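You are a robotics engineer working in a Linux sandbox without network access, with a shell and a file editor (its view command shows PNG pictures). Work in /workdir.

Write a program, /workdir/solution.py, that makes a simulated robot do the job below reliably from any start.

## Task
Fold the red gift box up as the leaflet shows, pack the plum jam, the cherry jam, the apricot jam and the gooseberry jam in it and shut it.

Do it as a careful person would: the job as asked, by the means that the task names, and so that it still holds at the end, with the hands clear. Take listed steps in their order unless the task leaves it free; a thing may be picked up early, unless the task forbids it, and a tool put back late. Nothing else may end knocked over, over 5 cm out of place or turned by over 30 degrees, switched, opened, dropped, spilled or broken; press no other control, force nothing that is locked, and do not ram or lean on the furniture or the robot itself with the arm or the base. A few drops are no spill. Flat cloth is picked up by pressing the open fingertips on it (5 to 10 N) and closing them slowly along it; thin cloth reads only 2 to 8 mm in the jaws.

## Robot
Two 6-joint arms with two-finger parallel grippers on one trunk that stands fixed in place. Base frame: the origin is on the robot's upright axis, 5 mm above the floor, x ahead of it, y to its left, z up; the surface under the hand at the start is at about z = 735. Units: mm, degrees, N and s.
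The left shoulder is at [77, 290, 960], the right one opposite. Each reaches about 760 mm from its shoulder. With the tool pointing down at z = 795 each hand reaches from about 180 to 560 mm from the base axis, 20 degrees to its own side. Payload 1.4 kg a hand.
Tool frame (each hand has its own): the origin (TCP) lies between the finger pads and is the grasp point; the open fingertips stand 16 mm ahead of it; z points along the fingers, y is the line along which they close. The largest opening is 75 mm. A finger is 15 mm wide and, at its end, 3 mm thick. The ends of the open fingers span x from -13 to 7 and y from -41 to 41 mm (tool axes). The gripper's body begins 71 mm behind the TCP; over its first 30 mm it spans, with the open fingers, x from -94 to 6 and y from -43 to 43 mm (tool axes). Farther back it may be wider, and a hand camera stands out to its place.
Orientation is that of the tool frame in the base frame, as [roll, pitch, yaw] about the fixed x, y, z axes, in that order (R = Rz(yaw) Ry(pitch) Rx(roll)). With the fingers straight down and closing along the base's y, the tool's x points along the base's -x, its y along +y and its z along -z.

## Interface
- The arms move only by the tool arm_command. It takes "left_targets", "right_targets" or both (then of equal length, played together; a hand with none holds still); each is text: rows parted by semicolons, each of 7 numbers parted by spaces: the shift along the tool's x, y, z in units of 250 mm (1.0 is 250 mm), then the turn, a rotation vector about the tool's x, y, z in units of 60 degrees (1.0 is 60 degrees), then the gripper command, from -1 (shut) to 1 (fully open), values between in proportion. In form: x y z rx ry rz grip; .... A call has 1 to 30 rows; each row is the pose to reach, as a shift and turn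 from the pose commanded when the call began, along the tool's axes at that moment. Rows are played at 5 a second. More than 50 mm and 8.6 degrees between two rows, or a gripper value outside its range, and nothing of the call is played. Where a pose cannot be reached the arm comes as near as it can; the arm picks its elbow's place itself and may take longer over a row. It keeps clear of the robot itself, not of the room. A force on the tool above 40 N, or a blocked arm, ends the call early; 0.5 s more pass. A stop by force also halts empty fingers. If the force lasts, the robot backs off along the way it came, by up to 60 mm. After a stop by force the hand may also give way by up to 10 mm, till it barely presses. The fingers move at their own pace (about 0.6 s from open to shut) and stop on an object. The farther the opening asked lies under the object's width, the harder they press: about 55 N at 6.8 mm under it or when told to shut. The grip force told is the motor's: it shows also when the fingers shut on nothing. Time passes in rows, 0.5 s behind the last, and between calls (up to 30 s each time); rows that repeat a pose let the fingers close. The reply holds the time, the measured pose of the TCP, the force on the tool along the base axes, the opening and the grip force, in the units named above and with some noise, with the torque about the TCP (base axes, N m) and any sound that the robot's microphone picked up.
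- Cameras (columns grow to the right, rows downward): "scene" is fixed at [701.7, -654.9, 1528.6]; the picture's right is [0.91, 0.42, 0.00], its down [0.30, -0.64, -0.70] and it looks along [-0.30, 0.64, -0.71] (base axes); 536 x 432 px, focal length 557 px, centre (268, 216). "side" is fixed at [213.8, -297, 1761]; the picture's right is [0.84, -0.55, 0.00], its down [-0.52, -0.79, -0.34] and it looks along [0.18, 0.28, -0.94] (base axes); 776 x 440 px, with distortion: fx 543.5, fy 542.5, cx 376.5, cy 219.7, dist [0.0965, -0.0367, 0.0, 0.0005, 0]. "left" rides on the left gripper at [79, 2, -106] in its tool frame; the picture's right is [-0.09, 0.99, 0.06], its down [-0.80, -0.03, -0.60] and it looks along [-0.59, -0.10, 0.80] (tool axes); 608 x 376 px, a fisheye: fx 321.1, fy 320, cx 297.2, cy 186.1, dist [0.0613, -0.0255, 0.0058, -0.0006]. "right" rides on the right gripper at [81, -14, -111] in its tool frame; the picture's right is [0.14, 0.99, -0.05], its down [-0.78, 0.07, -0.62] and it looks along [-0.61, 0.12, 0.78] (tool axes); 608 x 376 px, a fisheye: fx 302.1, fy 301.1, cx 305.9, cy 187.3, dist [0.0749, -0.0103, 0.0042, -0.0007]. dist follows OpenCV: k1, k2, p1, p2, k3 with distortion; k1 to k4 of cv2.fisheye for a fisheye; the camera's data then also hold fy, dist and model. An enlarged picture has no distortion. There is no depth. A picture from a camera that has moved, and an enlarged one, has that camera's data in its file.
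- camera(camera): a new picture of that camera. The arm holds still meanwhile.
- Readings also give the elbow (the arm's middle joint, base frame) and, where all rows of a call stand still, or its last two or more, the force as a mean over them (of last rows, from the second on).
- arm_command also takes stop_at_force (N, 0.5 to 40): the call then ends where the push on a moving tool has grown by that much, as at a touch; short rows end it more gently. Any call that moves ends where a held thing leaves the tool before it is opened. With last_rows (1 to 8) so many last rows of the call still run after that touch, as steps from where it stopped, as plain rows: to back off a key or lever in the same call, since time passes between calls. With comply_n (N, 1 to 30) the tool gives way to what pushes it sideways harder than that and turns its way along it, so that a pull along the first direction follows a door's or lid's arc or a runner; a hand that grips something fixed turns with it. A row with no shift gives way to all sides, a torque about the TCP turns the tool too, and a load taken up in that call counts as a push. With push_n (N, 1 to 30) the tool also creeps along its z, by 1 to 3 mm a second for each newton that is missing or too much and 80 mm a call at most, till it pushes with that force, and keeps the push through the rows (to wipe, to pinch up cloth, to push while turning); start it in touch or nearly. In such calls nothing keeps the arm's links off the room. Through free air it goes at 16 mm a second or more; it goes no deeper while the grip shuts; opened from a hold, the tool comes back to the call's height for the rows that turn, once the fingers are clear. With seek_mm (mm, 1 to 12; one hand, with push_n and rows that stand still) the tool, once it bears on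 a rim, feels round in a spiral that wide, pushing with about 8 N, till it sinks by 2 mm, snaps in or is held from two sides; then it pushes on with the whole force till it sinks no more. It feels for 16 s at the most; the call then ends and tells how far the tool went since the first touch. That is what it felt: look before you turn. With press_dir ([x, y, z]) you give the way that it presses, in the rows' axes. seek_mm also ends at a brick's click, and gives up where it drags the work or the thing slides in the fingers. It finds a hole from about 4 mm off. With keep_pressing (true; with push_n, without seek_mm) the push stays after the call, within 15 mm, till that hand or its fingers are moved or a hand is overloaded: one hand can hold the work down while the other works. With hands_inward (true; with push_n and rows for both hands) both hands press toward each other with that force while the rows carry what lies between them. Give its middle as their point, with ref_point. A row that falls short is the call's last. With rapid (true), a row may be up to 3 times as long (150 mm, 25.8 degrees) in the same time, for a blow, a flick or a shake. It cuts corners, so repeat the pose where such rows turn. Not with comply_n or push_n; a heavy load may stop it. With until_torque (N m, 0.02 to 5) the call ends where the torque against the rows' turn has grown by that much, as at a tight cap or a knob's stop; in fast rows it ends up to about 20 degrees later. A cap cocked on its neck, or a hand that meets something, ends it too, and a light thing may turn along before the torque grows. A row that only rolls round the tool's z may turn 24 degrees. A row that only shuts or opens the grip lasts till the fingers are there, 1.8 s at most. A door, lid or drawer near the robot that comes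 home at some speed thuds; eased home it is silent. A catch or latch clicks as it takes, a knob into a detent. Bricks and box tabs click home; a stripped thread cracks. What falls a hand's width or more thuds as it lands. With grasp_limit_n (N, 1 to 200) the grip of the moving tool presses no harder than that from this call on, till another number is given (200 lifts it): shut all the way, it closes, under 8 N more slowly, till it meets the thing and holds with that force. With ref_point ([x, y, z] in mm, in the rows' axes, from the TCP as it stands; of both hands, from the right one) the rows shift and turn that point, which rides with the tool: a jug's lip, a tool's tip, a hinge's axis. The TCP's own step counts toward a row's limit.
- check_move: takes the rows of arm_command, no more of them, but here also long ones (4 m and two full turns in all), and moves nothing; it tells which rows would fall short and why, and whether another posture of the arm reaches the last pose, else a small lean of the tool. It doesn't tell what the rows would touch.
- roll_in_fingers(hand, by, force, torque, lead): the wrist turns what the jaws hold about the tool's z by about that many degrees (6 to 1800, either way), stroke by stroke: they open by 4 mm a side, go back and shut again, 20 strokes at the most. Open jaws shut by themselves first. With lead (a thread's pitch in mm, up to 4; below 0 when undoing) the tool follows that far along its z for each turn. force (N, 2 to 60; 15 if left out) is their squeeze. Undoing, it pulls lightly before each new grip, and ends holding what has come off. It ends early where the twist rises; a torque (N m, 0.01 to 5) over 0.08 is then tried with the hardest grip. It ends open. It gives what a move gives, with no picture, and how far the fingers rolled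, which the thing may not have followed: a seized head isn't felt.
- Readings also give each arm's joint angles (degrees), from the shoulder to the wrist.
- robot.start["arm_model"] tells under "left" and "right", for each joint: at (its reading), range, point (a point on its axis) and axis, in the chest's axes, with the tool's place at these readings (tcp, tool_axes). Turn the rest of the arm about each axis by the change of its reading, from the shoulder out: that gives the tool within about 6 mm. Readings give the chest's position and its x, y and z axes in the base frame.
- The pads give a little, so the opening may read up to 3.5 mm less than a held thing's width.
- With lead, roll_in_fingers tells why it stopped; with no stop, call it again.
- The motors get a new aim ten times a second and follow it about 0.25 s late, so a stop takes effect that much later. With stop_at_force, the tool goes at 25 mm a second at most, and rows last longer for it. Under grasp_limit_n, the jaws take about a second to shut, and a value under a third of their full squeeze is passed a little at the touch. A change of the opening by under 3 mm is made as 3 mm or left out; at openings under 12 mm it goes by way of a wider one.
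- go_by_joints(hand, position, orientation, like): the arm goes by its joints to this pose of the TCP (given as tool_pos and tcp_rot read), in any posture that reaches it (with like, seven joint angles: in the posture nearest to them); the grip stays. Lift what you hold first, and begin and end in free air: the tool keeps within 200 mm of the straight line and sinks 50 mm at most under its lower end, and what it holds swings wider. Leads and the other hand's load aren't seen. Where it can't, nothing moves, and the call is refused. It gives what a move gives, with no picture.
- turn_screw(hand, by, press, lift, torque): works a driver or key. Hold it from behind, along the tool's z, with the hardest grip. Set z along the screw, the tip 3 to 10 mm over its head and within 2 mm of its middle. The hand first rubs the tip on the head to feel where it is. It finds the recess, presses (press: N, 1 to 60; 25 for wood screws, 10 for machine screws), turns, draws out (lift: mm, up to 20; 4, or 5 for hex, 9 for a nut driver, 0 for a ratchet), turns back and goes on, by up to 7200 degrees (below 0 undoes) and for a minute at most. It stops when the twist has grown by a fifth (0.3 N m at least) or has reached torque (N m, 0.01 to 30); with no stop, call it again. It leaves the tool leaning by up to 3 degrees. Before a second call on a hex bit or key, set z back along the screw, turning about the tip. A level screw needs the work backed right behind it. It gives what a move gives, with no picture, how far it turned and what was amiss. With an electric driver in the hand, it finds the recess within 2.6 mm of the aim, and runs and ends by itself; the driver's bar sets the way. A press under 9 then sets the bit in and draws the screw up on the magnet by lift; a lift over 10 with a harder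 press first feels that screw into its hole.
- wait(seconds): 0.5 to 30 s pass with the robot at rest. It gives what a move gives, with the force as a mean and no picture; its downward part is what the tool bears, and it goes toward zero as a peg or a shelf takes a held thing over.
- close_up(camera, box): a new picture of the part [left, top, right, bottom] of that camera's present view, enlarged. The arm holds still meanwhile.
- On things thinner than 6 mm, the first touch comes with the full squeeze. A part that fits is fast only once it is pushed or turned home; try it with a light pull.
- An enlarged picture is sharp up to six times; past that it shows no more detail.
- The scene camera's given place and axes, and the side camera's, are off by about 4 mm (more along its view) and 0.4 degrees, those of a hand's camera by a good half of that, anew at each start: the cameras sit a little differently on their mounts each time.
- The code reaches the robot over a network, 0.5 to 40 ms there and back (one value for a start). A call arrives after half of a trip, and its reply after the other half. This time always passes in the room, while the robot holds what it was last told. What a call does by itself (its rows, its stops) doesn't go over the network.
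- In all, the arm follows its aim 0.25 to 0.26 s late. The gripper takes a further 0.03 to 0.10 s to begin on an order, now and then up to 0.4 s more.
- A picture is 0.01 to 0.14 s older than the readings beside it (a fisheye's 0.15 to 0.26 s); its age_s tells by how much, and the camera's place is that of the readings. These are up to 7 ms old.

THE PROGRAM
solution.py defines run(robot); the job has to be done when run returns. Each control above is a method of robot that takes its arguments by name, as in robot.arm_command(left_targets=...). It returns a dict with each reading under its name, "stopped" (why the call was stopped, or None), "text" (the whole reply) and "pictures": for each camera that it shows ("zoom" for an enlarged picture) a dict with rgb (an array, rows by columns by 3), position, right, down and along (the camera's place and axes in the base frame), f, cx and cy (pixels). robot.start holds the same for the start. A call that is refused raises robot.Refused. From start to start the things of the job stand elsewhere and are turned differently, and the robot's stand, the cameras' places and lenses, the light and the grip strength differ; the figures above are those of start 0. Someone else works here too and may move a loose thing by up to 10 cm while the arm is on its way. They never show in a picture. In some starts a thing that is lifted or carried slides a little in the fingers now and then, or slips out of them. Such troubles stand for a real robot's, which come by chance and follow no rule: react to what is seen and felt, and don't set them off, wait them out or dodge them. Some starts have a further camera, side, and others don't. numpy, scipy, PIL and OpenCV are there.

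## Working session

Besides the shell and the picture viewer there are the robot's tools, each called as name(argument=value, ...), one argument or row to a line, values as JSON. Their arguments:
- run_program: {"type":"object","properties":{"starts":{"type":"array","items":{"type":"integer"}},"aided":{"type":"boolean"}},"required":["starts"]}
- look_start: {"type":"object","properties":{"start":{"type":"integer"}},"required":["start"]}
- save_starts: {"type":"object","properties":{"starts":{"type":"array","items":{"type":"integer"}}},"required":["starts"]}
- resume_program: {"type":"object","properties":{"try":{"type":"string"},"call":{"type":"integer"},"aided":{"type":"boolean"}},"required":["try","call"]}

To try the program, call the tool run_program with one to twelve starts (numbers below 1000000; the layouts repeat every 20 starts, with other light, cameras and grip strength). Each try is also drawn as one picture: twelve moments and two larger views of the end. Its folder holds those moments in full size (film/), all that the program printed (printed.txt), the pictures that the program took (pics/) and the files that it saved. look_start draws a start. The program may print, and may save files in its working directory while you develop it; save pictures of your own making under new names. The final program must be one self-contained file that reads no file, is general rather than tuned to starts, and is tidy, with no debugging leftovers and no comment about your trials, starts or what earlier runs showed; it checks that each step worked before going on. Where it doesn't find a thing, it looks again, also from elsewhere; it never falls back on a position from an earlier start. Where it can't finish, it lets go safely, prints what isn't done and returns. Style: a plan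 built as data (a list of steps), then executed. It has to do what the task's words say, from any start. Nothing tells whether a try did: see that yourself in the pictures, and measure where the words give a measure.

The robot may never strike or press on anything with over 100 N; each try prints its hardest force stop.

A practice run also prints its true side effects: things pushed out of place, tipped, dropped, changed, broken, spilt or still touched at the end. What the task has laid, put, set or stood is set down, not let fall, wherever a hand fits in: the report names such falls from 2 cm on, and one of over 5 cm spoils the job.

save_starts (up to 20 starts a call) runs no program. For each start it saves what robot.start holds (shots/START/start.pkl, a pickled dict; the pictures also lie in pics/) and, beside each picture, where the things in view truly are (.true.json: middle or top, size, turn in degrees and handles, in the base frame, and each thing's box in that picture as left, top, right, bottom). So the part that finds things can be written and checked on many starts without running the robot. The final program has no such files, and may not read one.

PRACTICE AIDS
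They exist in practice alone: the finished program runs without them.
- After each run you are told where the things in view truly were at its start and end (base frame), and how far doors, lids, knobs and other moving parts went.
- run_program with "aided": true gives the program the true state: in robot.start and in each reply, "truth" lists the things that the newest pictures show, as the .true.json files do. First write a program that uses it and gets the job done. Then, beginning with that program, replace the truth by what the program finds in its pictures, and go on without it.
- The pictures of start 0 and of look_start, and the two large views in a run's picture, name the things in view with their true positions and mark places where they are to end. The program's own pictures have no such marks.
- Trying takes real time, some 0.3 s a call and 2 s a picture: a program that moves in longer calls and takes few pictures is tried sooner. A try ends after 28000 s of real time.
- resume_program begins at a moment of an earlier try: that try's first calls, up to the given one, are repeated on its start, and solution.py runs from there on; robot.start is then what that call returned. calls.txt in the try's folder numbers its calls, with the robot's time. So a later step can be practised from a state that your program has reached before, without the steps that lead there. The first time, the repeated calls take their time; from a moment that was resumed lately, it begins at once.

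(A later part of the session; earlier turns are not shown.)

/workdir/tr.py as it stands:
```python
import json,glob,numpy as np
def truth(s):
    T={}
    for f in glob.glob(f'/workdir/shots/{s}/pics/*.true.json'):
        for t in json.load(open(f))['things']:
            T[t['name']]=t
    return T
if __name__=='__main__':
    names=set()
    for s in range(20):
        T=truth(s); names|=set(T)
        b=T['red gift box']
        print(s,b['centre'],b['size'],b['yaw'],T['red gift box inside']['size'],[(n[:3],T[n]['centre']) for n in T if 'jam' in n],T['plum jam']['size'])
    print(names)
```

```bash
cd /workdir && cat src/e_fold.py; cat dev/harness.py
```

```text
# ---------------------------------------------------------------- folding

WALL = 51.3
SPAN = 69.0  # between the pinning fingertip and the edge that the other one pinches
PIN, SQUEEZE = 28.0, 15.0
ROLLS = (-3, -3, 0, 4, 8, 12, 16, 20, 24, 28, 28)

# A way to work on the card: `hand` goes through `aims` while the other hand, if any, rests at `hold`.
Way = namedtuple("Way", "hand aims hold style", defaults=(None, None))


def pins(box, hand, spots, press, gap=0):
    """Aims that press the fingertips on flat card; a shut hand may lean over its side."""
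    home = Y if hand == "left" else -Y
    spins = (0,) if gap else (90, -90, 45, -45, 0)
    for (u, v), lean, yaw, spin in itertools.product(spots, (25, 10), (0, 30, -30, 60, -60), spins):
        back = turn(Z, yaw) @ box.axes @ home
        tool = leaning(back, lean) @ turn(Z, spin) @ closing(np.cross(Z, back))
        yield Aim(box.at(u, v, HALF_CARD + 1), tool, gap, 0, -press * Z)


class Pinch(namedtuple("Pinch", "anchor out finger pitch")):
    """One fingertip pins the card at `anchor`; the other, farther `out`, lifts an edge as the hand rolls."""

    def aim(self, roll, gap=OPEN):
        tool = leaning(-self.out, roll) @ turn(self.out, self.pitch) @ closing(-self.finger * self.out)
        return Aim(self.anchor, tool, gap, self.finger, -PIN * (Z + 0.22 * self.out))


def pinch_ways(anchor, out, rolls, offsets=(0, 25, -25, 50, -50)):
    for pitch, along, hand, finger in itertools.product((0, 10, -10, 20, -20), offsets, HANDS, (1, -1)):
        pinch = Pinch(anchor + along * np.cross(Z, out), out, finger, pitch)
        first = pinch.aim(rolls[0])
        yield Way(hand, [pinch.aim(rolls[-1], 20), first, first.shifted(60 * Z), pinch.aim(rolls[-1])], style=pinch)


def ear_ways(box, name, end):
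    """The jaws twist an ear round its crease; at first the inner finger props the side up."""
    s, t = (1 if "left" in name else -1), (1 if "front" in name else -1)
    start = box.angles[name]

    def toward(angle):
        return box.axes @ [-s * sind(angle), t * cosd(angle), 0]

    corner = box.at(s * 94, t * 73.2, 27)
    # Heading of the pads, opening, and the inner finger's edge that is next to the crease.
    keys = [(heading, gap, corner + back * toward(180) + inset * toward(90))
            for heading, gap, back, inset in ((45, 70, 25, 9), (55, 66, 25, 0), (75, 48, 20, 0), (92, 28, 12, 2))]
    if start > 50:
        keys = [(start, 30, corner + 18 * toward(start) + 15 * toward(start + 90))]
    keys += [(heading, 5, corner + reach * toward(heading) + 2.5 * toward(heading + 90)) for heading, reach in np.linspace((105, 18), (end, 25), 4)]
    keys += [(85, 5, corner + 22 * toward(85) + 2.5 * toward(175))]
    for lean, hand, sign in itertools.product((0, 8, -8, 16), HANDS[::t], (-s, s)):
        aims = []
        for heading, gap, edge in keys:
            x = sign * toward(heading)
            point = edge + (15 + 8 * sign) * toward(heading) - gap / 2 * toward(heading + 90)
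            aims.append(Aim(point - 15 * sind(lean) * X, leaning(X, lean) @ closing(np.cross(x, Z)), gap))
        yield Way(hand, aims)


class Folder(Watcher):
    """The robot, folding card."""

    def choose(self, ways, holds=None, spare=()):
        """The first way with ample room, or else the roomiest.

        The fingers keep off the panels to `spare`; `holds` gives the other hand's choices.
        """
        def room_alone(hand, aims, panels):
            card = self.world.box.standing(panels)
            room = min(aim.gap_to(card) + 3 for aim in aims)
            return room if room <= 0 else min(room, self.room(hand, aims, self.parked(other(hand))))

        most, best, rests = 0, None, {}
        for way in ways:
            mate, alone = other(way.hand), room_alone(way.hand, way.aims, spare)
            if alone <= most:
                continue
            if holds and mate not in rests:
                rests[mate] = [(np.inf if hold is self.hands[mate].aim else
                                room_alone(mate, [hold, hold.shifted(60 * Z)], PANELS), hold) for hold in holds(mate)]
            for room, hold in rests.get(mate, [(alone, None)]):
                if hold and room > most:
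                    room = min(room, alone, self.room(way.hand, way.aims[::-1], hold))
                if room > most:
                    most, best = room, way._replace(hold=hold)
                if most > 6:
                    return best
        if not best:
            raise NoRoom("the arms have no room for it")
        return best

    def pin(self, hand, aim):
        self.travel(hand, aim.shifted(70 * Z))
        self.move(hand, aim.shifted(6 * Z), rest=0)
        self.move(hand, aim.shifted(NONE), aim, stride=4, rest=0)

    def unpin(self, hand):
        aim = self.hands[hand].aim
        self.move(hand, aim.shifted(3 * Z), aim.shifted(70 * Z), rest=0)

    def sweep(self, hand, aims, **options):
        """Push along the aims, leaning in as the hand falls behind; return how many were reached."""
        extra = 0
        for count, aim in enumerate(aims):
            ahead = unit(aim.point - self.hands[hand].aim.by(aim.finger).point)
            self.move(hand, aim.but(force=aim.force + extra * ahead), stride=5, rest=0, **options)
            miss = aim.point - self.where(hand, aim.finger).point
            self.trace(f"{miss @ ahead:.0f}/{extra:.1f}", hand)
            if norm(miss) > 20:
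                return count
            extra = np.clip(extra + 0.15 * miss @ ahead, -4, 8)
        return len(aims)

    def pinch(self, way, rolls, done):
        """Roll about the pinned fingertip while the jaws squeeze the edge, until `done(roll, gap)`."""
        hand, pinch = way.hand, way.style
        first = pinch.aim(rolls[0])
        self.park(other(hand))
        self.travel(hand, first.shifted(75 * Z), grasp_limit_n=200)
        self.move(hand, first.shifted(7 * Z), rest=0)
        self.settle(hand, pinch.out)
        self.move(hand, first.shifted(NONE), first, stride=4, rest=0)
        for roll in rolls:
            self.move(hand, pinch.aim(roll, min(self.gap(hand), SPAN)), rest=0, jaws=0, grasp_limit_n=SQUEEZE)
            self.trace(f"{roll:.0f}f{self.reading[hand + '_finger_force']:.0f}F{norm(self.reading[hand + '_wrist_force']):.0f}", hand)
            if done(roll, self.gap(hand)):
                break

    def let_go(self, hand):
        aim = self.hands[hand].aim.but(gap=OPEN)
        self.move(hand, aim.but(force=aim.force / 2), rest=0, grasp_limit_n=200)
        self.move(hand, aim.shifted(3 * Z), aim.backed(25).shifted(55 * Z), rest=0)

    def raise_side(self, name):
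        """Work a side up in strokes, the last so far over that it springs back to upright."""
        for _ in range(7):
            self.look(name)
            box, angle = self.world.box, self.world[name]
            if angle > 81:
                return
            out = box.axes @ PANELS[name].out
            inset = min(SPAN - WALL * cosd(angle) - HALF_CARD * sind(angle), 36)
            way = self.choose(pinch_ways(box.at(0, 0, HALF_CARD) + (91.5 - inset) * out, out, ROLLS))
            self.pinch(way, ROLLS, lambda roll, gap: gap < 45 and angle < 10)
            if inset > 30:
                self.wait(15)
                self.trace("held", way.hand)
            self.let_go(way.hand)
        raise Trouble(f"the {name} doesn't stay up")

    def fold_ears(self, end):
        t = 1 if end == "front" else -1
        for side in HANDS:
            name = f"{side} {end} ear"
            self.look(name)
            box = self.world.box
            way = self.choose(ear_ways(box, name, 142),
                              lambda hand: pins(box, hand, [(0, -t * v) for v in (130, 160)], 22, 70))
            mate = other(way.hand)
            if side == "left":
                self.park(way.hand)
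                self.pin(mate, way.hold)
            self.travel(way.hand, way.aims[0].shifted(55 * Z))
            self.move(way.hand, way.aims[0])
            self.move(way.hand, *way.aims[1:-1], stride=8, rest=0)
            self.wait(10)
            free = way.aims[-1].but(gap=26)
            self.move(way.hand, way.aims[-4], way.aims[-1], free, free.shifted(55 * Z), rest=0)
        self.unpin(mate)

# ---- dev harness
import pickle,time,os
np.set_printoptions(suppress=True,precision=1,linewidth=200)
TN={'front':'front wall','top':'wall top','inner':'inner wall','back':'back wall','lid':'lid','flap':'lid flap','left wing':'left lid wing','right wing':'right lid wing'}
AB={n:(''.join(w[0] for w in n.split()).upper() if ' ' in n else n) for n in HINGES}
class Spy:
    def __init__(s,robot,n=0):
        s.r=robot; s.start=robot.start; s.Refused=robot.Refused; s.n=n; s.T={}; s.note(robot.start); s.k=0
    def note(s,r):
        now={t['name']:t for t in r.get('truth',[])}; s.T.update(now)
        if 'red gift box lid' in now and 'red gift box back wall' not in now and 'red gift box' in s.T:
            _,v,z=s.box().local(np.array(now['red gift box lid']['pivot'])); s.T['red gift box back wall']={'now':atan2d(z,-76.6-v)}
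    def __getattr__(s,k):
        f=getattr(s.r,k)
        def g(**kw):
            s.n+=1; r=f(**kw); s.note(r)
            if 'out of reach' in r['text']: print([l for l in r['text'].split('\n') if 'reach' in l][0][-110:])
            for l in r['text'].split('\n'):
                if 'sound' in l or 'click' in l or 'thud' in l: print('  ~',l[:80])
            return r
        return g
    def box(s):
        b=s.T['red gift box']
        return Box(b['centre'],wrap(b['yaw']-180),{n:s.T.get('red gift box '+TN.get(n,n),{'now':0})['now'] for n in HINGES})
def plain(o):
    if isinstance(o,Aim): return ('Aim',tuple(o))
    if isinstance(o,dict): return {k:plain(v) for k,v in o.items()}
    return o
def unplain(o):
    if isinstance(o,tuple) and len(o)==2 and isinstance(o[0],str) and o[0]=='Aim': return Aim(*o[1])
    if isinstance(o,dict): return {k:unplain(v) for k,v in o.items()}
    return o
def checkpoint(g,name):
    d={k:v for k,v in g.__dict__.items() if k not in('robot','arms','hands','world','views')}
    d['reading']={k:v for k,v in d['reading'].items() if k not in('pictures','truth')}
    pickle.dump(dict(n=g.robot.n,g=plain(d),hands={h:plain(v.__dict__) for h,v in g.hands.items()},mean=g.world.mean,cov=g.world.cov,T=g.robot.T),open(f'ck{g.robot.n}.pkl','wb')); print(f'[ck {g.robot.n} {name}]')
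def restore(cls,robot,path):
    if not path: return cls(Spy(robot))
    d=pickle.load(open('/workdir/runs/%s/ck%d.pkl'%path,'rb')); g=cls(Spy(robot,d['n'])); g.__dict__.update(unplain(d['g'])); g.robot.T={**d['T'],**g.robot.T}
    for h in HANDS: g.hands[h].__dict__.update(unplain(d['hands'][h]))
    g.world.mean,g.world.cov=d['mean'].copy(),d['cov']; return g
def show(g,tag,h=None,end='\n'):
    s=g.robot
    if not s.T: return
    b=s.box(); old=s.__dict__.get('old',{}); tl=s.T['red gift box']['tilt']
    new={'box':'%d,%d,%d'%(b.place[0],b.place[1],b.yaw)+(' tilt%d'%tl if tl else ''),**{AB[n]:'%d'%round(v) for n,v in b.angles.items()}}; s.old=new
    t=' '.join(f'{k}={v}' for k,v in new.items() if old.get(k,'0')!=v)
    if h: a=g.where(h,g.hands[h].aim.finger); t+=' %s(%d,%d,%d g%d)'%(h[0],*b.local(a.point).round(),round(a.gap))
    print(tag,t,end=end)
def cheat(g,names=HINGES,pose=True):
    b=g.robot.box(); w=g.world
    if pose:
        for i,v in((0,b.place[0]),(1,b.place[1]),(3,b.yaw)): w.forget(i,v+g.__dict__.get('bias',np.zeros(4))[i],1)
    for n in names: w.forget(w.slot[n],b.angles[n],.5)
def shoot(g,src,around=None):
    v=g.snap(src,around); cv2.imwrite('s%02d.png'%g.robot.k,v.picture['rgb'][...,::-1]); g.robot.k+=1
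def dumpviews(vs,name,**kw):
    pickle.dump(dict(views=[(v.source,v.picture,v.joints,v.gaps) for v in vs],**kw),open(name+'.pkl','wb'))
class J(globals().get('Job') or globals().get('Packer') or Folder):
    def trace(s,tag,h=None): show(s,'%s:'%(round(tag) if not isinstance(tag,str) else tag),h,end='|')
    def look(s,*a,**k):
        if 'side' in s.fixed and hasattr(s.robot.r,'camera'): s.call('camera',camera='side')
        cheat(s); show(s,'\nlook')
```

```bash
cd /workdir && cat dev/x5.py; cat dev/env2.py
```

```text
WALLS = [name for name in PANELS if "side" in name or "ear" in name]
TRAY = WALLS + ["front", "top", "inner"]

def wall_aims(box, end, keys, u=0, pitch=0, flip=1):
    """Aims at the front (1) or back (-1) wall from keys (finger, out from the crease, height, lean outward, opening, push outward, push up)."""
    out, outer = end * box.axes[:, 1], end * flip
    tool = leaning(box.axes[:, 0], pitch) @ closing(outer * out)
    return [Aim(box.at(u, end * (76.5 + v), z), leaning(out, lean) @ tool, gap, finger * outer, outward * out + up * Z)
            for finger, v, z, lean, gap, outward, up in keys]

def wall_ways(box, end, keys, hands, us=(0, 25, -25)):
    for pitch, u, hand, flip in itertools.product((0, 10, -10), us, hands, (1, -1)):
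        yield Way(hand, wall_aims(box, end, keys, u, pitch, flip))

def along_hinge(box, name, flat, up, keys, sign):
    """Aims that point down a hinge, from keys (heading of the pads, opening, inner finger's edge: out, in)."""
    axes = box.frames[PANELS[name].parent][0]
    out, inward, corner = axes @ PANELS[name].out, axes[:, 2], box.on(name, flat)
    aims = []
    for heading, gap, a, n in keys:
        radial, across = (cosd(h) * out + sind(h) * inward for h in (heading, heading + 90))
        x, z = sign * radial, -axes @ up
        aims.append(Aim(corner + a * out + n * inward + (15 + 8 * sign) * radial - gap / 2 * across, np.column_stack([x, np.cross(z, x), z]), gap))
    return aims

def polar(h, r, off): return r * cosd(h) - off * sind(h), r * sind(h) + off * cosd(h)

class K(J):
    def run_way(self, way, tag='', stride=8):
        for a in way.aims:
            self.move(way.hand, a, stride=stride, rest=0); self.trace(tag)
    def lift_flap(self):
        rolls = (-3, -3, 0, 4, 8, 12, 16, 20, 24, 24)
        for _ in range(3):
            self.look(); box = self.world.box
            if box.angles["flap"] > 9: return
            _, v, z = box.local(box.on("flap", [0, -314.3, -HALF_CARD]))
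            way = self.choose(pinch_ways(box.at(0, v + np.sqrt(SPAN**2 - z**2), HALF_CARD), -box.axes[:, 1], rolls))
            self.pinch(way, rolls, lambda roll, gap: gap < 50)
            self.let_go(way.hand)
    def ridge_pins(self, hand):
        return [w.aims[0] for w in wall_ways(self.world.box, 1, [(0, -12, 52, 60, 0, 0, -20)], [hand])]
    def raise_back(self):
        box = self.world.box
        keys = [(1, 250, 5, 55, 45, 0, 0), (1, 250, 0.5, 55, 45, 0, -4), (1, 212, 0.5, 55, 45, -2, -2)]
        keys += [(1, 208 * cosd(a), 208 * sind(a), 55 - a / 6, 45, -sind(a), cosd(a)) for a in range(5, 96, 15)]
        keys += [(1, -157 * sind(a), 51 + 157 * cosd(a), 40, 45, -1.3 * cosd(a), -1.3 * sind(a)) for a in range(20, 51, 15)]
        way = self.choose(wall_ways(box, -1, keys, ["right"]), self.keep(self.ridge_pins))
        self.travel(way.hand, way.aims[0].shifted(50 * Z))
        self.run_way(way, stride=12)
        self.wait(5)
        self.move(way.hand, *[a.but(force=NONE) for a in way.aims[-2:-6:-1]], rest=0)
        self.move(way.hand, self.hands[way.hand].aim.backed(60)); self.look(); self.unpin("left")
    def floor_pins(self, hand):
        return pins(self.world.box, hand, [(0, 0), (-15, 0), (-15, -15)], 25)
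    def keep(self, holds):
        return lambda hand: [self.hands[hand].aim] if self.hands[hand].aim.force.any() else holds(hand)
    def begin(self, way, back):
        mate = other(way.hand)
        if way.hold is not self.hands[mate].aim:
            self.park(way.hand); self.pin(mate, way.hold)
        self.travel(way.hand, way.aims[0].backed(back))
    def station(self, name):
        s = 1 if "left" in name else -1
        if "wing" in name: return [87 * s, -240, 0], -Y, 85
        return [118 * s, PANELS[name].pivot[1], 0], s * X, 50
    def twist(self, name, holds):
        self.look(); box = self.world.box; flat, up, back = self.station(name)
        def ways():
            for h0 in (35, 45, 55):
                keys = [(h0, 75, -10, 12), (58, 52, -10, 2), (74, 38, -10, 2), (92, 20, -8, 3)] + [(h, 5, *polar(h, r, 2.5)) for h, r in ((105, 15), (115, 18), (126, 21), (100, 20), (70, 20))]
                yield Way("right", along_hinge(box, name, flat, up, keys, -1), style=h0)
        way = self.choose(ways(), self.keep(holds)); print(way.style)
        self.begin(way, back); self.run_way(way)
        a = way.aims[-1].but(gap=20); self.move("right", a, a.backed(back))
    def squeeze(self, name, holds):
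        self.look(); box = self.world.box; flat, up, back = self.station(name)
        start = (43 if "wing" in name else 60) * cosd(box.angles[name]) + 10
        def ways():
            for sign, h in itertools.product((-1, 1), (0, 20)):
                k = (sign + 1) / 2
                yield Way("right", along_hinge(box, name, flat, up, [(h, 45, start + 5 * k, 33), (h, 42, 0, 33), (0, 38, -30 - 26 * k, 30), (0, 0, -32 - 26 * k, 1.5), (0, 70, -32 - 26 * k, 63)], sign), style=(sign, h))
        way = self.choose(ways(), self.keep(holds)); print(way.style)
        self.begin(way, back); self.run_way(way._replace(aims=way.aims[:-1]), 'sq')
        self.wait(3); a = way.aims[-1]
        self.move("right", a); self.trace('open'); self.move("right", a.backed(back)); self.look()
    def fold_flap(self):
        self.look(); box = self.world.box; a = box.angles
        def aim(gap, flip, **angles):
            shape = box.bent(angles); axes = shape.frames["flap"][0]
            x, z = -axes[:, 0], axes[:, 1]
            return Aim(shape.on("flap", [0, -282, 0]), np.column_stack([x, np.cross(z, x), z]) @ turn(Y, -flip), gap)
        ways = [Way("right", [aim(50, f), aim(4, f), aim(4, f, back=38, lid=8, flap=60), aim(4, f, back=36, lid=6, flap=108), aim(4, f, back=46, lid=20, flap=75), aim(4, f, back=53, lid=29, flap=55), aim(40, f, back=50, lid=27, flap=55)]) for f in (20, 30, 40)]
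        way = self.choose(ways, self.keep(self.ridge_pins))
        self.begin(way, 60); self.run_way(way); self.move("right", way.aims[-1].backed(50)); self.look()
    def pack(self, name, u, v):
        self.look(); box = self.world.box; t = self.robot.T[name + ' jam']; c = np.array(t['centre']); d, _, h = t['size']
        ring = np.array([[cosd(a) * d / 2, sind(a) * d / 2, z] for a in range(0, 360, 30) for z in (0, h / 2)])
        others = np.vstack([np.array(o['centre']) + ring for n, o in self.robot.T.items() if n.endswith(' jam') and n != name + ' jam'])
        near = np.vstack([others, box.standing()])
        def best(hand, tilt, centre, gap):
            rated = []
            for off in (0, 15, -15, 30, -30, 45, -45):
                yaw = self.bearing(hand, centre) + off; tool = pointing(yaw, tilt, yaw)
                aim = Aim(centre + 4 * Z + tool @ TIP, tool, gap)
                rated.append((min(self.room(hand, [aim, aim.shifted(75 * Z)], self.parked(other(hand))), aim.gap_to(near), 8), -len(rated), aim))
            return max(rated)
        plans = []
        for tilt, hand in itertools.product((20, 27, 35, 42), HANDS):
            pick, place = best(hand, tilt, c, 75), best(hand, tilt, box.at(u, v, 1.5 + h / 2), d + 10)
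            plans.append((min(pick[0], place[0]), -len(plans), hand, tilt, pick[2], place[2]))
        room, _, hand, tilt, pick, place = max(plans); print(name, hand, tilt, room)
        self.park(other(hand)); self.travel(hand, pick.backed(80)); self.move(hand, pick, stride=10); self.settle(hand)
        self.move(hand, pick, jaws=0, rest=4, grasp_limit_n=30); g = self.gap(hand); print('gap', g)
        self.carrying = name
        self.move(hand, pick.shifted(65 * Z), place.shifted(70 * Z), place.shifted(10 * Z), jaws=0); self.settle(hand, jaws=0)
        self.move(hand, place.but(force=-3 * Z), jaws=0, stride=4, rest=2); print('gap', self.gap(hand), box.local(self.where(hand).tcp))
        self.carrying = None
        self.move(hand, place, rest=2, grasp_limit_n=200); self.move(hand, place.shifted(70 * Z)); t = self.robot.T[name + ' jam']; print(box.local(np.array(t['centre'])), t['tilt'])
    def shut(self):
        self.look(); box = self.world.box; out = box.axes[:, 1]
        def straddle(outer, inner, finger, force=NONE):
            y = unit(outer - inner); sign = np.sign(y @ out); x = -box.axes[:, 0]
            return Aim((outer + inner) / 2, np.column_stack([x, sign * y, np.cross(x, sign * y)]), norm(outer - inner)).by(finger * sign).but(force=force)
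        def lid(angle, s, off=2): return box.bent(dict(back=90, lid=angle)).on("lid", [0, -127.8 - s, -off])
        def flap(angle, bend, r=28): return box.bent(dict(back=90, lid=angle, flap=bend)).on("flap", [0, -270.7 - r, -2])
        R = [straddle(box.at(0, -79, z), lid(angle, s), 1, f * out) for z, angle, s, f in ((28, 30, 54, 4), (36, 45, 60, 5), (40, 58, 64, 4))]
        R = [R[0].shifted(-115 * out), R[0].shifted(-50 * out)] + R
        self.park("right"); self.pin("left", self.ridge_pins("left")[0])
        self.travel("right", R[0].shifted(40 * Z - 20 * out))
        for a in R: self.move("right", a, stride=8, rest=0); self.trace('R', "right")
        self.move("right", straddle(box.at(0, -81, 40), lid(60, 65), -1, 1 * out - 2.5 * Z)); self.trace('R', "right")
        self.move("left", self.hands["left"].aim.shifted(3 * Z), self.hands["left"].aim.backed(70))
        self.look(); box = self.world.box; out = box.axes[:, 1]
        hold = straddle(box.at(0, -79, 40), lid(66, 66), -1, 1 * out - 2.5 * Z)
        self.move("right", hold, stride=8); self.settle("right"); self.trace('R', 'right'); self.look(); box = self.world.box; checkpoint(self, 'half')
        rest = box.angles["flap"]
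        L = [straddle(flap(66, bend), lid(66, 118, off), 1, -f * out) for bend, off, f in ((rest - 20, 14, 0), (70, 8, 1), (90, 5, 3), (112, 2, 5))]
        self.move("left", L[0].shifted(25 * Z + 40 * out), L[0].shifted(15 * Z))
        for a in L: self.move("left", a, stride=6, rest=0); self.trace('L', "left")
        self.move("right", hold.by(-hold.finger).but(force=5 * out)); self.trace('R', 'right')
        push = 5
        for _ in range(4):
            short = (self.where("left", a.finger).point - a.point - self.where("right", -hold.finger).point + hold.by(-hold.finger).point) @ out
            print('short %.1f' % short, end=' ')
            if short < 2: break
            push += 1.5; self.move("left", a.but(force=-push * out)); self.trace('L', 'left')
        L = [straddle(flap(78, 112), lid(78, 118), 1, -push * out - 2 * Z), straddle(box.at(0, 88, 72), lid(78, 118), -1, -2 * Z)]
        L += [L[-1].but(point=lid(90, 118), force=-f * Z) for f in (5, 15)]
        for k, a in enumerate(L):
            self.move("left", a, stride=6, rest=0); self.trace('L', "left")
            if k == 0: self.move("right", hold.shifted(-5 * out))
        self.move("right", hold.shifted(-15 * out + 70 * Z)); self.trace('off'); checkpoint(self, 'down')
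        self.unpin("left"); self.look(); self.park(*HANDS); self.wait(20); self.look()
def run(robot):
    g=restore(K,robot,('064_start16',475))
    g.unpin('left')
    for n, u, v in (('plum', 28, -26), ('cherry', 28, 24), ('apricot', -28, 24), ('gooseberry', -28, -26)): g.pack(n, u, v)
    checkpoint(g,'packed')
    #DRY
    g.shut()
import sys,glob,pickle,time; sys.path.insert(0,'/workdir')
for f in sorted(glob.glob('/workdir/src/[a-y]_*.py')): exec(compile(open(f).read(),f,'exec'))
np.set_printoptions(suppress=True,precision=1,linewidth=200)
from tr import truth
SAVED=list(range(20))+list(range(20,420,21))
def shot(s): return pickle.load(open(f'/workdir/shots/{s}/start.pkl','rb'))
exec(open('/workdir/dev/viz.py').read())

class Fake:
    def __init__(s,n=16): s.start=shot(n)
def offline(cls,n=16):
    g=cls(Fake(n)); g.world.mean[2]=736.
    for h in HANDS:
        q=g.solve(h,g.parked(h)); r=np.zeros(7); r[JOINTS]=q*g.arms[h].signs+[0,0,90,90,90,0]; g.reading[h+'_joint angles']=r
    return g
FLAT={n:0 for n in HINGES}
def why(g,h,aims,other=None):
    for a in aims:
      q0=g.solve(h,a)
      for q in([q0,q0+g.give(h,q0,a)] if a.force.any() else [q0]):
        r=arm_balls(g.arms[h].forward(q),a.gap); body=r[14:]; m=HANDS[h=='left']
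        o=arm_balls(g.arms[m].forward(g.solve(m,other) if other else g.joints(m)),other.gap if other else 0)
        print(h[0],q.round(),'slack %d shelf %d mate %d table %d'%(g.arms[h].slack(q),gap_to_shelf(r),gap_between(r,o),np.min(body[:,2]-body[:,3])-736))

class DryRobot:
    """Plays calls on the kinematic model only."""
    class Refused(Exception): pass
    def __init__(s,n=16): s.start=shot(n); s.g=None
    def arm_command(s,**k):
        h='left' if 'left_targets' in k else 'right'; r=np.array(k[h+'_targets'].split(';')[-1].split(),float); a=s.g.arms[h]; f=a.forward(s.g.hands[h].told)
        q=a.inverse(f.tcp+f.tool@r[:3]*250,f.tool@turn(r[3:6],60)); j=np.zeros(7); j[JOINTS]=q*a.signs+[0,0,90,90,90,0]
        return {'stopped':None,'text':'',h+'_joint angles':j,h+'_finger_gap':(r[6]+1)*37.5}
    def wait(s,**k): return {'stopped':None,'text':''}
    go_by_joints=wait
def dry(x,n=16):
    G=globals(); exec(open('/workdir/dev/harness.py').read(),G); exec(compile(open(f'/workdir/dev/{x}.py').read(),x,'exec'),G)
    rs=G['restore']; r=DryRobot(n)
    def restore2(*a): r.g=G['g']=rs(*a); return r.g
    G['restore']=restore2; G['checkpoint']=lambda *a:None
    G['run'](r)
```

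```bash
cd /workdir && cat src/b_vision.py src/d_watch.py
```

```text
# ---------------------------------------------------------------- seeing

def sample(image, pixels, outside=np.nan, order=1):
    return map_coordinates(image, [pixels[..., 1], pixels[..., 0]], order=order, cval=outside)


class View:
    """One picture, with how much each pixel looks like card and what the robot hides in it."""

    COARSE = 4

    def __init__(self, source, picture, joints, gaps):
        self.source, self.picture, self.joints, self.gaps = source, picture, dict(joints), dict(gaps)
        self.rgb = cv2.GaussianBlur(picture["rgb"].astype(np.float32), (0, 0), 0.7)
        red, green = self.rgb[..., 0], self.rgb[..., 1]
        self.redness = (red - green) / (red + green + 8)
        self.camera = Camera(picture)
        self.depth = self.card = None
        self.play = np.zeros(6)

    def prepare(self, balls, on_card):
        """Mask what the robot hides, and take the card's colour from the given points."""
        camera = self.camera
        grid = np.stack(np.meshgrid(*(np.arange(0, n + self.COARSE, self.COARSE) for n in camera.size)), -1)
        rays = camera.rays(grid)
        to_balls = balls[:, :3] - camera.place
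        along = rays @ to_balls.T
        hit = (norm(to_balls) ** 2 - along**2 < (balls[:, 3] + 7) ** 2) & (along > 0)
        depth = np.where(hit, along - balls[:, 3], 1e4).min(-1)
        walls = (SHELF + [[-4], [4]] - camera.place) / (rays[..., None, :] + 1e-9)
        enter, leave = walls.min(-2).max(-1), walls.max(-2).min(-1)
        depth = np.where((enter < leave) & (enter > 0), np.minimum(enter, depth), depth).astype(np.float32)
        for hull in self.own_hand:
            cv2.fillConvexPoly(depth, cv2.convexHull(np.round(hull / self.COARSE).astype(np.int32)), 0)
        self.depth = cv2.erode(depth, np.ones((5, 5), np.uint8))
        seen = sample(self.redness, camera.project(on_card))[self.shows(on_card)]
        level = np.median(seen[seen > 0.16]) if np.sum(seen > 0.16) > 10 else 0.3
        self.card = self.redness / level

    def shows(self, points, pixels=None):
        pixels = self.camera.project(points) if pixels is None else pixels
        inside = np.all((pixels > 3) & (pixels < self.camera.size - 4), -1)
        return inside & (sample(self.depth, pixels / self.COARSE, 0, 0) > norm(points - self.camera.place))

    def votes(self, points):
        """1 where the picture shows card at a point, -1 where it shows none, 0 where it can't tell."""
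        pixels = self.camera.project(points)
        return np.clip(4 * sample(self.card, pixels, 0) - 2.4, -1, 1) * self.shows(points, pixels)

    def rim(self, points, outward, normal):
        """Rim points moved onto the face that is seen, their pixels, and the outward way there."""
        facing = np.sum((self.camera.place - points) * normal, -1, keepdims=True)
        points = points + HALF_CARD * np.sign(facing) * normal
        pixels = self.camera.project(points)
        way = unit(self.camera.project(points + np.cross(normal, outward)) - pixels)[..., ::-1] * [1, -1]
        way *= np.sign(np.sum((self.camera.project(points + outward) - pixels) * way, -1, keepdims=True))
        return points, pixels, way

    def silhouette(self, box):
        mask = np.zeros(self.card.shape, np.uint8)
        for name, side in itertools.product(PANELS, (HALF_CARD, -HALF_CARD)):
            pixels = self.camera.project(box.on(name, RIMS[name][0] + side * Z))
            cv2.fillPoly(mask, [np.round(np.clip(pixels, -3000, 3000) * 4).astype(np.int32)], 1, shift=2)
        return mask

    def outline_matches(self, box, names, reach):
        """For the model's outline: panel, point, outward way and pixels to the edge in the picture."""
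        panel = np.concatenate([[name] * len(RIMS[name][0]) for name in names])
        parts = [(box.on(name, RIMS[name][0]), RIMS[name][1] @ box.frames[name][0].T,
                  np.tile(box.frames[name][0][:, 2], (len(RIMS[name][0]), 1))) for name in names]
        points, pixels, way = self.rim(*(np.vstack(part) for part in zip(*parts)))
        scale = self.camera.focal[0] / norm(points - self.camera.place)
        mask = self.silhouette(box)
        keep = self.shows(points, pixels)
        for step in (2 + 3 * scale, 5 + 5 * scale):
            keep &= sample(mask, pixels + step[:, None] * way, 1, 0) == 0
        panel, points, pixels, way, scale = (a[keep] for a in (panel, points, pixels, way, scale))
        span = np.ceil(max(2.5, reach * np.median(np.r_[scale, 1]))) + 4
        steps = np.arange(-span, span + 0.1, 0.5)
        line = pixels[:, None] + steps[:, None] * way[:, None]
        card = sample(self.card, line)
        colour = sample(self.rgb[..., 0] - self.rgb[..., 1], line)
        drop = np.nan_to_num(colour[:, 6:-10] - colour[:, 10:-6])
        inner, outer = card[:, :-16], card[:, 16:]
        strength = np.where((inner > 0.65) & (outer < 0.6) & (inner - outer > 0.4), drop, 0)
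        strength *= sample(self.depth, line[:, 8:-8] / self.COARSE, 0, 0) > norm(points - self.camera.place)[:, None]
        best = np.clip(np.argmax(strength / (1 + (steps[8:-8] / span) ** 2), 1), 1, drop.shape[1] - 2)
        before, peak, after = (drop[np.arange(len(best)), best + k] for k in (-1, 0, 1))
        shift = np.clip((after - before) / (4 * np.maximum(2 * peak - before - after, 1e-3)), -0.5, 0.5)
        found = strength[np.arange(len(best)), best] > 4
        return panel, points, way, np.where(found, steps[8:-8][best] + shift, np.nan), scale

    def rim_support(self, points, outward, normal):
        """How well the picture bears out rims at these points: by an outline or by a cut edge."""
        face, pixels, way = self.rim(points, outward, normal)
        inner, outer = (np.clip(sample(self.card, pixels + k * way, 0), 0, 1) for k in (-3, 3))
        middle = self.camera.project(points)
        width = np.sum((middle - pixels) * way, -1, keepdims=True)
        left, cut, right = (sample(self.card, middle + k * (abs(width) + 3) * way, 0) for k in (-1, 0, 1))
        flank = np.minimum(left, right)
        groove = np.clip(4 * (flank - cut) / np.maximum(flank, 0.7) - 0.2, 0, 1) * (flank > 0.6)
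        return np.maximum(np.clip(2 * (inner - outer) - 0.6, 0, 1), groove * (width[..., 0] > 0.3)) * self.shows(face, pixels)


class World:
    """A Gaussian estimate of the box and of the errors of the arms and the cameras."""

    SPREAD = {
        "box": [20, 20, 8, 6],
        "hinges": [0.05] * len(HINGES),
        "scene": [4, 4, 7, 0.4, 0.4, 0.4],
        "side": [4, 4, 7, 0.4, 0.4, 0.4],
        **{hand: [1.5, 1.5, 2, 0.25, 0.25, 0.25] for hand in HANDS},
        **{hand + " joints": [0.3, 0.3, 0.3, 2.5, 2.5, 2.5] for hand in HANDS},
        **{hand + " foot": [15, 15, 15, 0.6, 0.6, 0.3] for hand in HANDS},
    }
    PLAY = 0.13
    SAG = np.array([0, 0, 0, 0.33, 0.33, 0.33])  # degrees per N m that the motors don't see

    def __init__(self, arms, table):
        self.arms = arms
        ends = np.cumsum([len(spread) for spread in self.SPREAD.values()])
        self.slot = {name: np.arange(end - len(self.SPREAD[name]), end) for name, end in zip(self.SPREAD, ends)}
        self.slot.update(zip(HINGES, self.slot["hinges"]))
        self.mean = np.zeros(ends[-1])
        self.mean[2] = table + HALF_CARD
        info = np.diag(np.concatenate(list(self.SPREAD.values())) ** -2.0)
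        for hand in HANDS:  # an arm's errors nearly cancel at the fingers
            frames = self.frames(hand, np.zeros(6))
            moves = self.arm_moves(hand, frames)
            shifts = (moves[:, :3] + np.cross(moves[:, 3:], frames.tcp)) / 4
            info += shifts @ shifts.T
        self.cov = np.linalg.inv(info)

    def __getitem__(self, name):
        return self.mean[self.slot[name]]

    @property
    def box(self):
        return Box(self.mean[:3], self.mean[3], zip(HINGES, self["hinges"]))

    def forget(self, index, value, spread):
        self.cov[index, :] = self.cov[:, index] = 0
        self.cov[index, index] = spread**2
        self.mean[index] = value

    def joint_error(self, hand, q):
        return self[hand + " joints"] + self.SAG * self.arms[hand].weight_torque(q)

    def frames(self, hand, q):
        """Where an arm truly is when its joints read so."""
        arm, (shift, tilt) = self.arms[hand], self[hand + " foot"].reshape(2, 3)
        tcp, tool, axes, points, wrist = arm.forward(q + self.joint_error(hand, q))
        tilt = turn(tilt, 1)
        shift = shift + arm.foot - tilt @ arm.foot
        return Frames(tilt @ tcp + shift, tilt @ tool, axes @ tilt.T, points @ tilt.T + shift, tilt @ wrist)

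    def joints_for(self, hand, tcp, tool):
        arm, (shift, tilt) = self.arms[hand], self[hand + " foot"].reshape(2, 3)
        back = turn(tilt, -1)
        q = arm.inverse(back @ (tcp - shift - arm.foot) + arm.foot, back @ tool)
        return q - self.joint_error(hand, q)

    def arm_moves(self, hand, frames):
        """How each unknown would move a hand."""
        moves = np.zeros((len(self.mean), 6))
        moves[self.slot[hand + " joints"]] = [twist(*line) for line in zip(frames.axes, frames.points)]
        moves[self.slot[hand + " foot"]] = free_moves(np.eye(3), frames.points[0])
        return moves

    def place_camera(self, view):
        """Put the view's camera where it truly is; return how each unknown would move it."""
        camera = view.camera = Camera(view.picture)
        moves, joints = np.zeros((len(self.mean), 6)), np.zeros((6, 6))
        if view.source in HANDS:
            q = view.joints[view.source]
            read, true = self.arms[view.source].forward(q), self.frames(view.source, q + view.play)
            change = true.tool @ read.tool.T
            camera.place, camera.axes = true.tcp + change @ (camera.place - read.tcp), change @ camera.axes
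            moves = self.arm_moves(view.source, true)
            joints = moves[self.slot[view.source + " joints"]]
        mount = self[view.source]
        camera.place = camera.place + camera.axes @ mount[:3]
        camera.axes = camera.axes @ turn(mount[3:], 1)
        moves[self.slot[view.source]] = free_moves(camera.axes, camera.place)
        return moves, joints

    def prepare(self, view, on_card, others=()):
        balls, view.own_hand = [MAST, *others], []
        for hand, arm in self.arms.items():
            q, gap = view.joints[hand], view.gaps[hand]
            if hand != view.source:
                balls.append(arm_balls(self.frames(hand, q), gap))
                continue
            frames, finger = arm.forward(q), FINGER_HULL + [0, gap / 2, 0]
            rail = np.array([[x, y, z] for x, z in ((7, -56), (7, -120)) for y in (-55, -25, 0, 25, 55)])
            view.own_hand = [Camera(view.picture).project(hull @ frames.tool.T + frames.tcp)
                             for hull in (finger, finger * [1, -1, 1], rail)]
        self.place_camera(view)
        view.prepare(np.vstack(balls), on_card)

    def locate(self, views, centre, reach, yaws, names=PANELS):
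        """Search the table for the place where the box covers most of the red in the views."""
        cell, storey = 5, 12
        shape = Box(NONE, 0, self.box.angles).cloud(names)[::2]
        count = round(reach / cell)
        half = count + int(norm(shape[:, :2]).max() / cell) + 2
        grid = cell * np.stack(np.meshgrid(*[np.arange(-half, half + 1)] * 2, [0], indexing="ij"), -1)[:, :, 0]
        levels = np.round(shape[:, 2] / storey).astype(int)
        votes = {level: sum(view.votes(grid + [*centre[:2], self.mean[2] + storey * level]) for view in views)
                 for level in set(levels)}
        best = []
        for yaw in yaws:
            cells = np.round(shape @ turn(Z, yaw).T / cell).astype(int) + half - count
            score = sum(votes[level][i:i + 2 * count + 1, j:j + 2 * count + 1]
                        for (i, j, _), level in zip(cells, levels))
            shift = cell * (np.array(np.unravel_index(score.argmax(), score.shape)) - count)
            best.append((score.max() / len(shape), *(centre[:2] + shift), wrap(yaw)))
        score, *pose = max(best)
        for index, value, spread in zip((0, 1, 3), pose, (15, 15, 5)):
            self.forget(index, value, spread)
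        return score

    def fit(self, views, names=PANELS, reaches=(16, 10, 6, 3, 2, 2), start=None):
        """Fit the estimate to the card's outline; return the share of the outline that was found."""
        size = len(self.mean)
        prior = np.r_[self.mean, np.zeros(6 * len(views))]
        prior_info = np.diag(np.r_[np.zeros(size), np.full(6 * len(views), self.PLAY**-2)])
        prior_info[:size, :size] = np.linalg.inv(self.cov)
        state = np.concatenate([self.mean if start is None else start] + [view.play for view in views])
        self.mean = state[:size]
        for k, view in enumerate(views):
            view.play = state[size + 6 * k:size + 6 * k + 6]
        for reach in reaches:
            info, pull, box, close = prior_info.copy(), prior_info @ (prior - state), self.box, []
            for k, view in enumerate(views):
                moves = np.zeros((len(state), 6))
                moves[:size], moves[size + 6 * k:size + 6 * k + 6] = (-m for m in self.place_camera(view))
                moves[:3, :3], moves[3] = np.eye(3), twist(Z, box.place)
                moves[self.slot["hinges"]] = [twist(*box.hinge(name)) for name in HINGES]
                panel, points, way, miss, scale = view.outline_matches(box, names, reach)
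                view.close = abs(miss) < np.maximum(1.5, 2 * scale)
                close += list(view.close)
                here = view.camera.project(points)
                slope = np.stack([np.sum((view.camera.project(points + e) - here) * way, 1) for e in (X, Y, Z)], 1)
                rows = np.c_[slope, np.cross(points, slope)] @ moves.T
                for name in HINGES:
                    rows[:, self.slot[name]] *= np.isin(panel, [n for n in names if name in lineage(n)])
                noise = np.hypot(0.5, scale * max(0.4, reach / 4))
                weight = np.nan_to_num(1 / (1 + (miss / noise) ** 2) / (2 * np.hypot(0.4, scale * reach / 6)) ** 2)
                info += rows.T @ (rows * weight[:, None])
                pull += rows.T @ np.nan_to_num(miss * weight)
            state += np.linalg.solve(info, pull)
        self.cov = np.linalg.inv(info)[:size, :size]
        for view in views:
            self.place_camera(view)
        return np.sum(close) / max(len(close), 60)


# ---------------------------------------------------------------- looking

class Watcher(Rig):
    """The robot, keeping track of the box and the jars."""

    # Offset along the blank, yaw, tilt, way of the tilt and height of the views that gauge an arm.
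    GAUGE_VIEWS = [(0, 0, 15, 0, 230), (0, 80, 25, 70, 190), (40, 35, 40, 0, 170),
                   (30, 60, 25, -60, 200), (0, -80, 25, -70, 190), (-40, -60, 25, 60, 200)]

    def survey(self):
        """Find the flat blank, and gauge the cameras and both arms on its outline."""
        world = self.world
        self.park(*HANDS)
        views = [self.snap(source) for source in self.fixed]
        table = np.array(list(itertools.product(range(150, 560, 10), range(-450, 350, 10), [world.mean[2]])))
        for view in views:
            world.prepare(view, table)
        if world.locate(views, table.mean(0), 300, range(-180, 180, 5)) < 0.3:
            raise Trouble("the blank isn't in sight")
        prior = world.mean.copy(), world.cov.copy()
        views = [self.snap(source, world.box.cloud()) for source in self.fixed]
        for view in views:
            world.prepare(view, world.box.cloud())
        world.fit(views)
        for hand in HANDS:
            box = world.box
            middle = min((20, -90), key=lambda v: norm(box.at(0, v, 0) - self.arms[hand].foot))
            for along, *angles in self.GAUGE_VIEWS:
                with suppress(NoRoom):
                    views.append(self.peer(hand, box.at(0, middle + along, 0), *angles))
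                    world.prepare(views[-1], world.box.cloud())
                    world.fit(views[-1:], reaches=(25, 16, 10, 6, 3, 2))
            self.park(hand)
        start = world.mean.copy()
        world.mean, world.cov = prior
        if world.fit(views, reaches=(6, 4, 3, 2, 1.5), start=start) < 0.85:
            raise Trouble("the pictures of the blank don't agree")
        self.table_edge = world.box.cloud()[:, 0].min() - 8
```

```bash
cd /workdir && cat dev/viz.py; cat tr.py; cat mm.py; cat runs/065_start16/printed.txt; ls runs/065_start16 runs/064_start16
```

```text
def overlay(w,view,box=None,scale=1,dots=True):
    box=box or w.box; im=view.picture['rgb'][...,::-1].copy()
    im=(255*(im/255)**.7).astype(np.uint8)
    if view.depth is not None:
        d=cv2.resize(view.depth,None,fx=4,fy=4,interpolation=cv2.INTER_NEAREST)[2:im.shape[0]+2,2:im.shape[1]+2]; im[d<5e3]=im[d<5e3]*.8+np.array([40,0,0])
    im=cv2.resize(im,None,fx=scale,fy=scale,interpolation=cv2.INTER_AREA)
    for n in PANELS:
        for q in view.camera.project(box.on(n,RIMS[n][0][::2])): cv2.circle(im,tuple(int(v) for v in np.clip(((q+.5)*scale-.5).round(),-1e4,1e4)),0,(0,255,255),-1)
    return im
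def sheet(ims,cols,name='/workdir/m.png',W=None):
    if W: ims=[cv2.resize(i,(W,int(i.shape[0]*W/i.shape[1])),interpolation=cv2.INTER_AREA) for i in ims]
    H=max(i.shape[0] for i in ims); W=max(i.shape[1] for i in ims); M=np.zeros(((len(ims)+cols-1)//cols*H,cols*W,3),np.uint8)
    for k,i in enumerate(ims): r,c=divmod(k,cols); M[r*H:r*H+i.shape[0],c*W:c*W+i.shape[1]]=i
    cv2.imwrite(name,M)
def scatter(pts,title='',W=230,H=190,yl=None):
    im=np.full((H,W,3),255,np.uint8); a=np.array([p[:2] for p in pts],float); lo,hi=a.min(0),a.max(0)+1e-6
    if yl: lo[1],hi[1]=yl
    P=lambda x,y:(int(8+(x-lo[0])/(hi[0]-lo[0])*(W-16)),int(H-8-(y-lo[1])/(hi[1]-lo[1])*(H-26)))
    if yl:
        for y in np.arange(np.ceil(lo[1]*2)/2,hi[1]+.01,.5): cv2.line(im,P(lo[0],y),P(hi[0],y),(0,0,0) if y==0 else (210,210,210))
    for p in pts: cv2.circle(im,P(*p[:2]),2,p[2] if len(p)>2 else (0,0,200),-1)
    cv2.putText(im,'%s x%.1f..%.1f y%.1f..%.1f'%(title,lo[0],hi[0],lo[1],hi[1]),(2,11),0,.36,(0,0,0)); cv2.rectangle(im,(0,0),(W-1,H-1),(0,0,0)); return im
import json,glob,numpy as np
def truth(s):
    T={}
    for f in glob.glob(f'/workdir/shots/{s}/pics/*.true.json'):
        for t in json.load(open(f))['things']:
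            T[t['name']]=t
    return T
if __name__=='__main__':
    names=set()
    for s in range(20):
        T=truth(s); names|=set(T)
        b=T['red gift box']
        print(s,b['centre'],b['size'],b['yaw'],T['red gift box inside']['size'],[(n[:3],T[n]['centre']) for n in T if 'jam' in n],T['plum jam']['size'])
    print(names)
import sys,cv2,numpy as np
# mm.py out cols scale files...
out=sys.argv[1]; cols=int(sys.argv[2]); sc=float(sys.argv[3]); fs=sys.argv[4:]
ims=[cv2.imread(f) for f in fs]
ims=[cv2.resize(i,None,fx=sc,fy=sc,interpolation=cv2.INTER_CUBIC if sc>1 else cv2.INTER_AREA) for i in ims]
H=max(i.shape[0] for i in ims); W=max(i.shape[1] for i in ims)
rows=(len(ims)+cols-1)//cols
M=np.zeros((rows*H,cols*W,3),np.uint8)
for k,i in enumerate(ims):
    r,c=divmod(k,cols)
    cv2.putText(i,fs[k].split('/')[-1][:-4],(3,14),0,0.5,(0,255,255),1)
    M[r*H:r*H+i.shape[0],c*W:c*W+i.shape[1]]=i
cv2.imwrite(out,M)

look box=355,-27,-4 front=89 top=89 inner=90 back=44 lid=25 flap=49 LS=89 LFE=90 LBE=98 LW=90 RS=90 RFE=90 RBE=99 RW=98
plum right 27 7.630144848910753
gap 41.0
gap 40.3 [ 40.8 -24.1  55.3]
[ 23.3 -28.3  22.8] 90

look box=311,-29,-15 top=87 inner=93 back=39 lid=23 RBE=89
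cherry right 42 -3.181085472622847
gap 40.3
Traceback (most recent call last):
  File "solution.py", line 1321, in run
    for n, u, v in (('plum', 28, -26), ('cherry', 28, 24), ('apricot', -28, 24), ('gooseberry', -28, -26)): g.pack(n, u, v)
                                                                                                            ~~~~~~^^^^^^^^^
  File "solution.py", line 1279, in pack
    self.move(hand, pick.shifted(65 * Z), place.shifted(70 * Z), place.shifted(10 * Z), jaws=0); self.settle(hand, jaws=0)
    ~~~~~~~~~^^^^^^^^^^^^^^^^^^^^^^^^^^^^^^^^^^^^^^^^^^^^^^^^^^^^^^^^^^^^^^^^^^^^^^^^^^^^^^^^^^
  File "solution.py", line 791, in move
    self.play(hand, rows + rows[-1:] * rest, **options)
    ~~~~~~~~~^^^^^^^^^^^^^^^^^^^^^^^^^^^^^^^^^^^^^^^^^^
  File "solution.py", line 773, in play
    raise Trouble(f"the {hand} arm stopped: {stop}")
<run_path>.Trouble: the right arm stopped: stopped in row 8 (right hand): the held thing left the tool; the commanded pose is now the measured one
runs/064_start16:
calls.txt
ck475.pkl
ck486.pkl
film
film.png
pics
printed.txt
solution.py

runs/065_start16:
calls.txt
film
film.png
pics
printed.txt
solution.py
```

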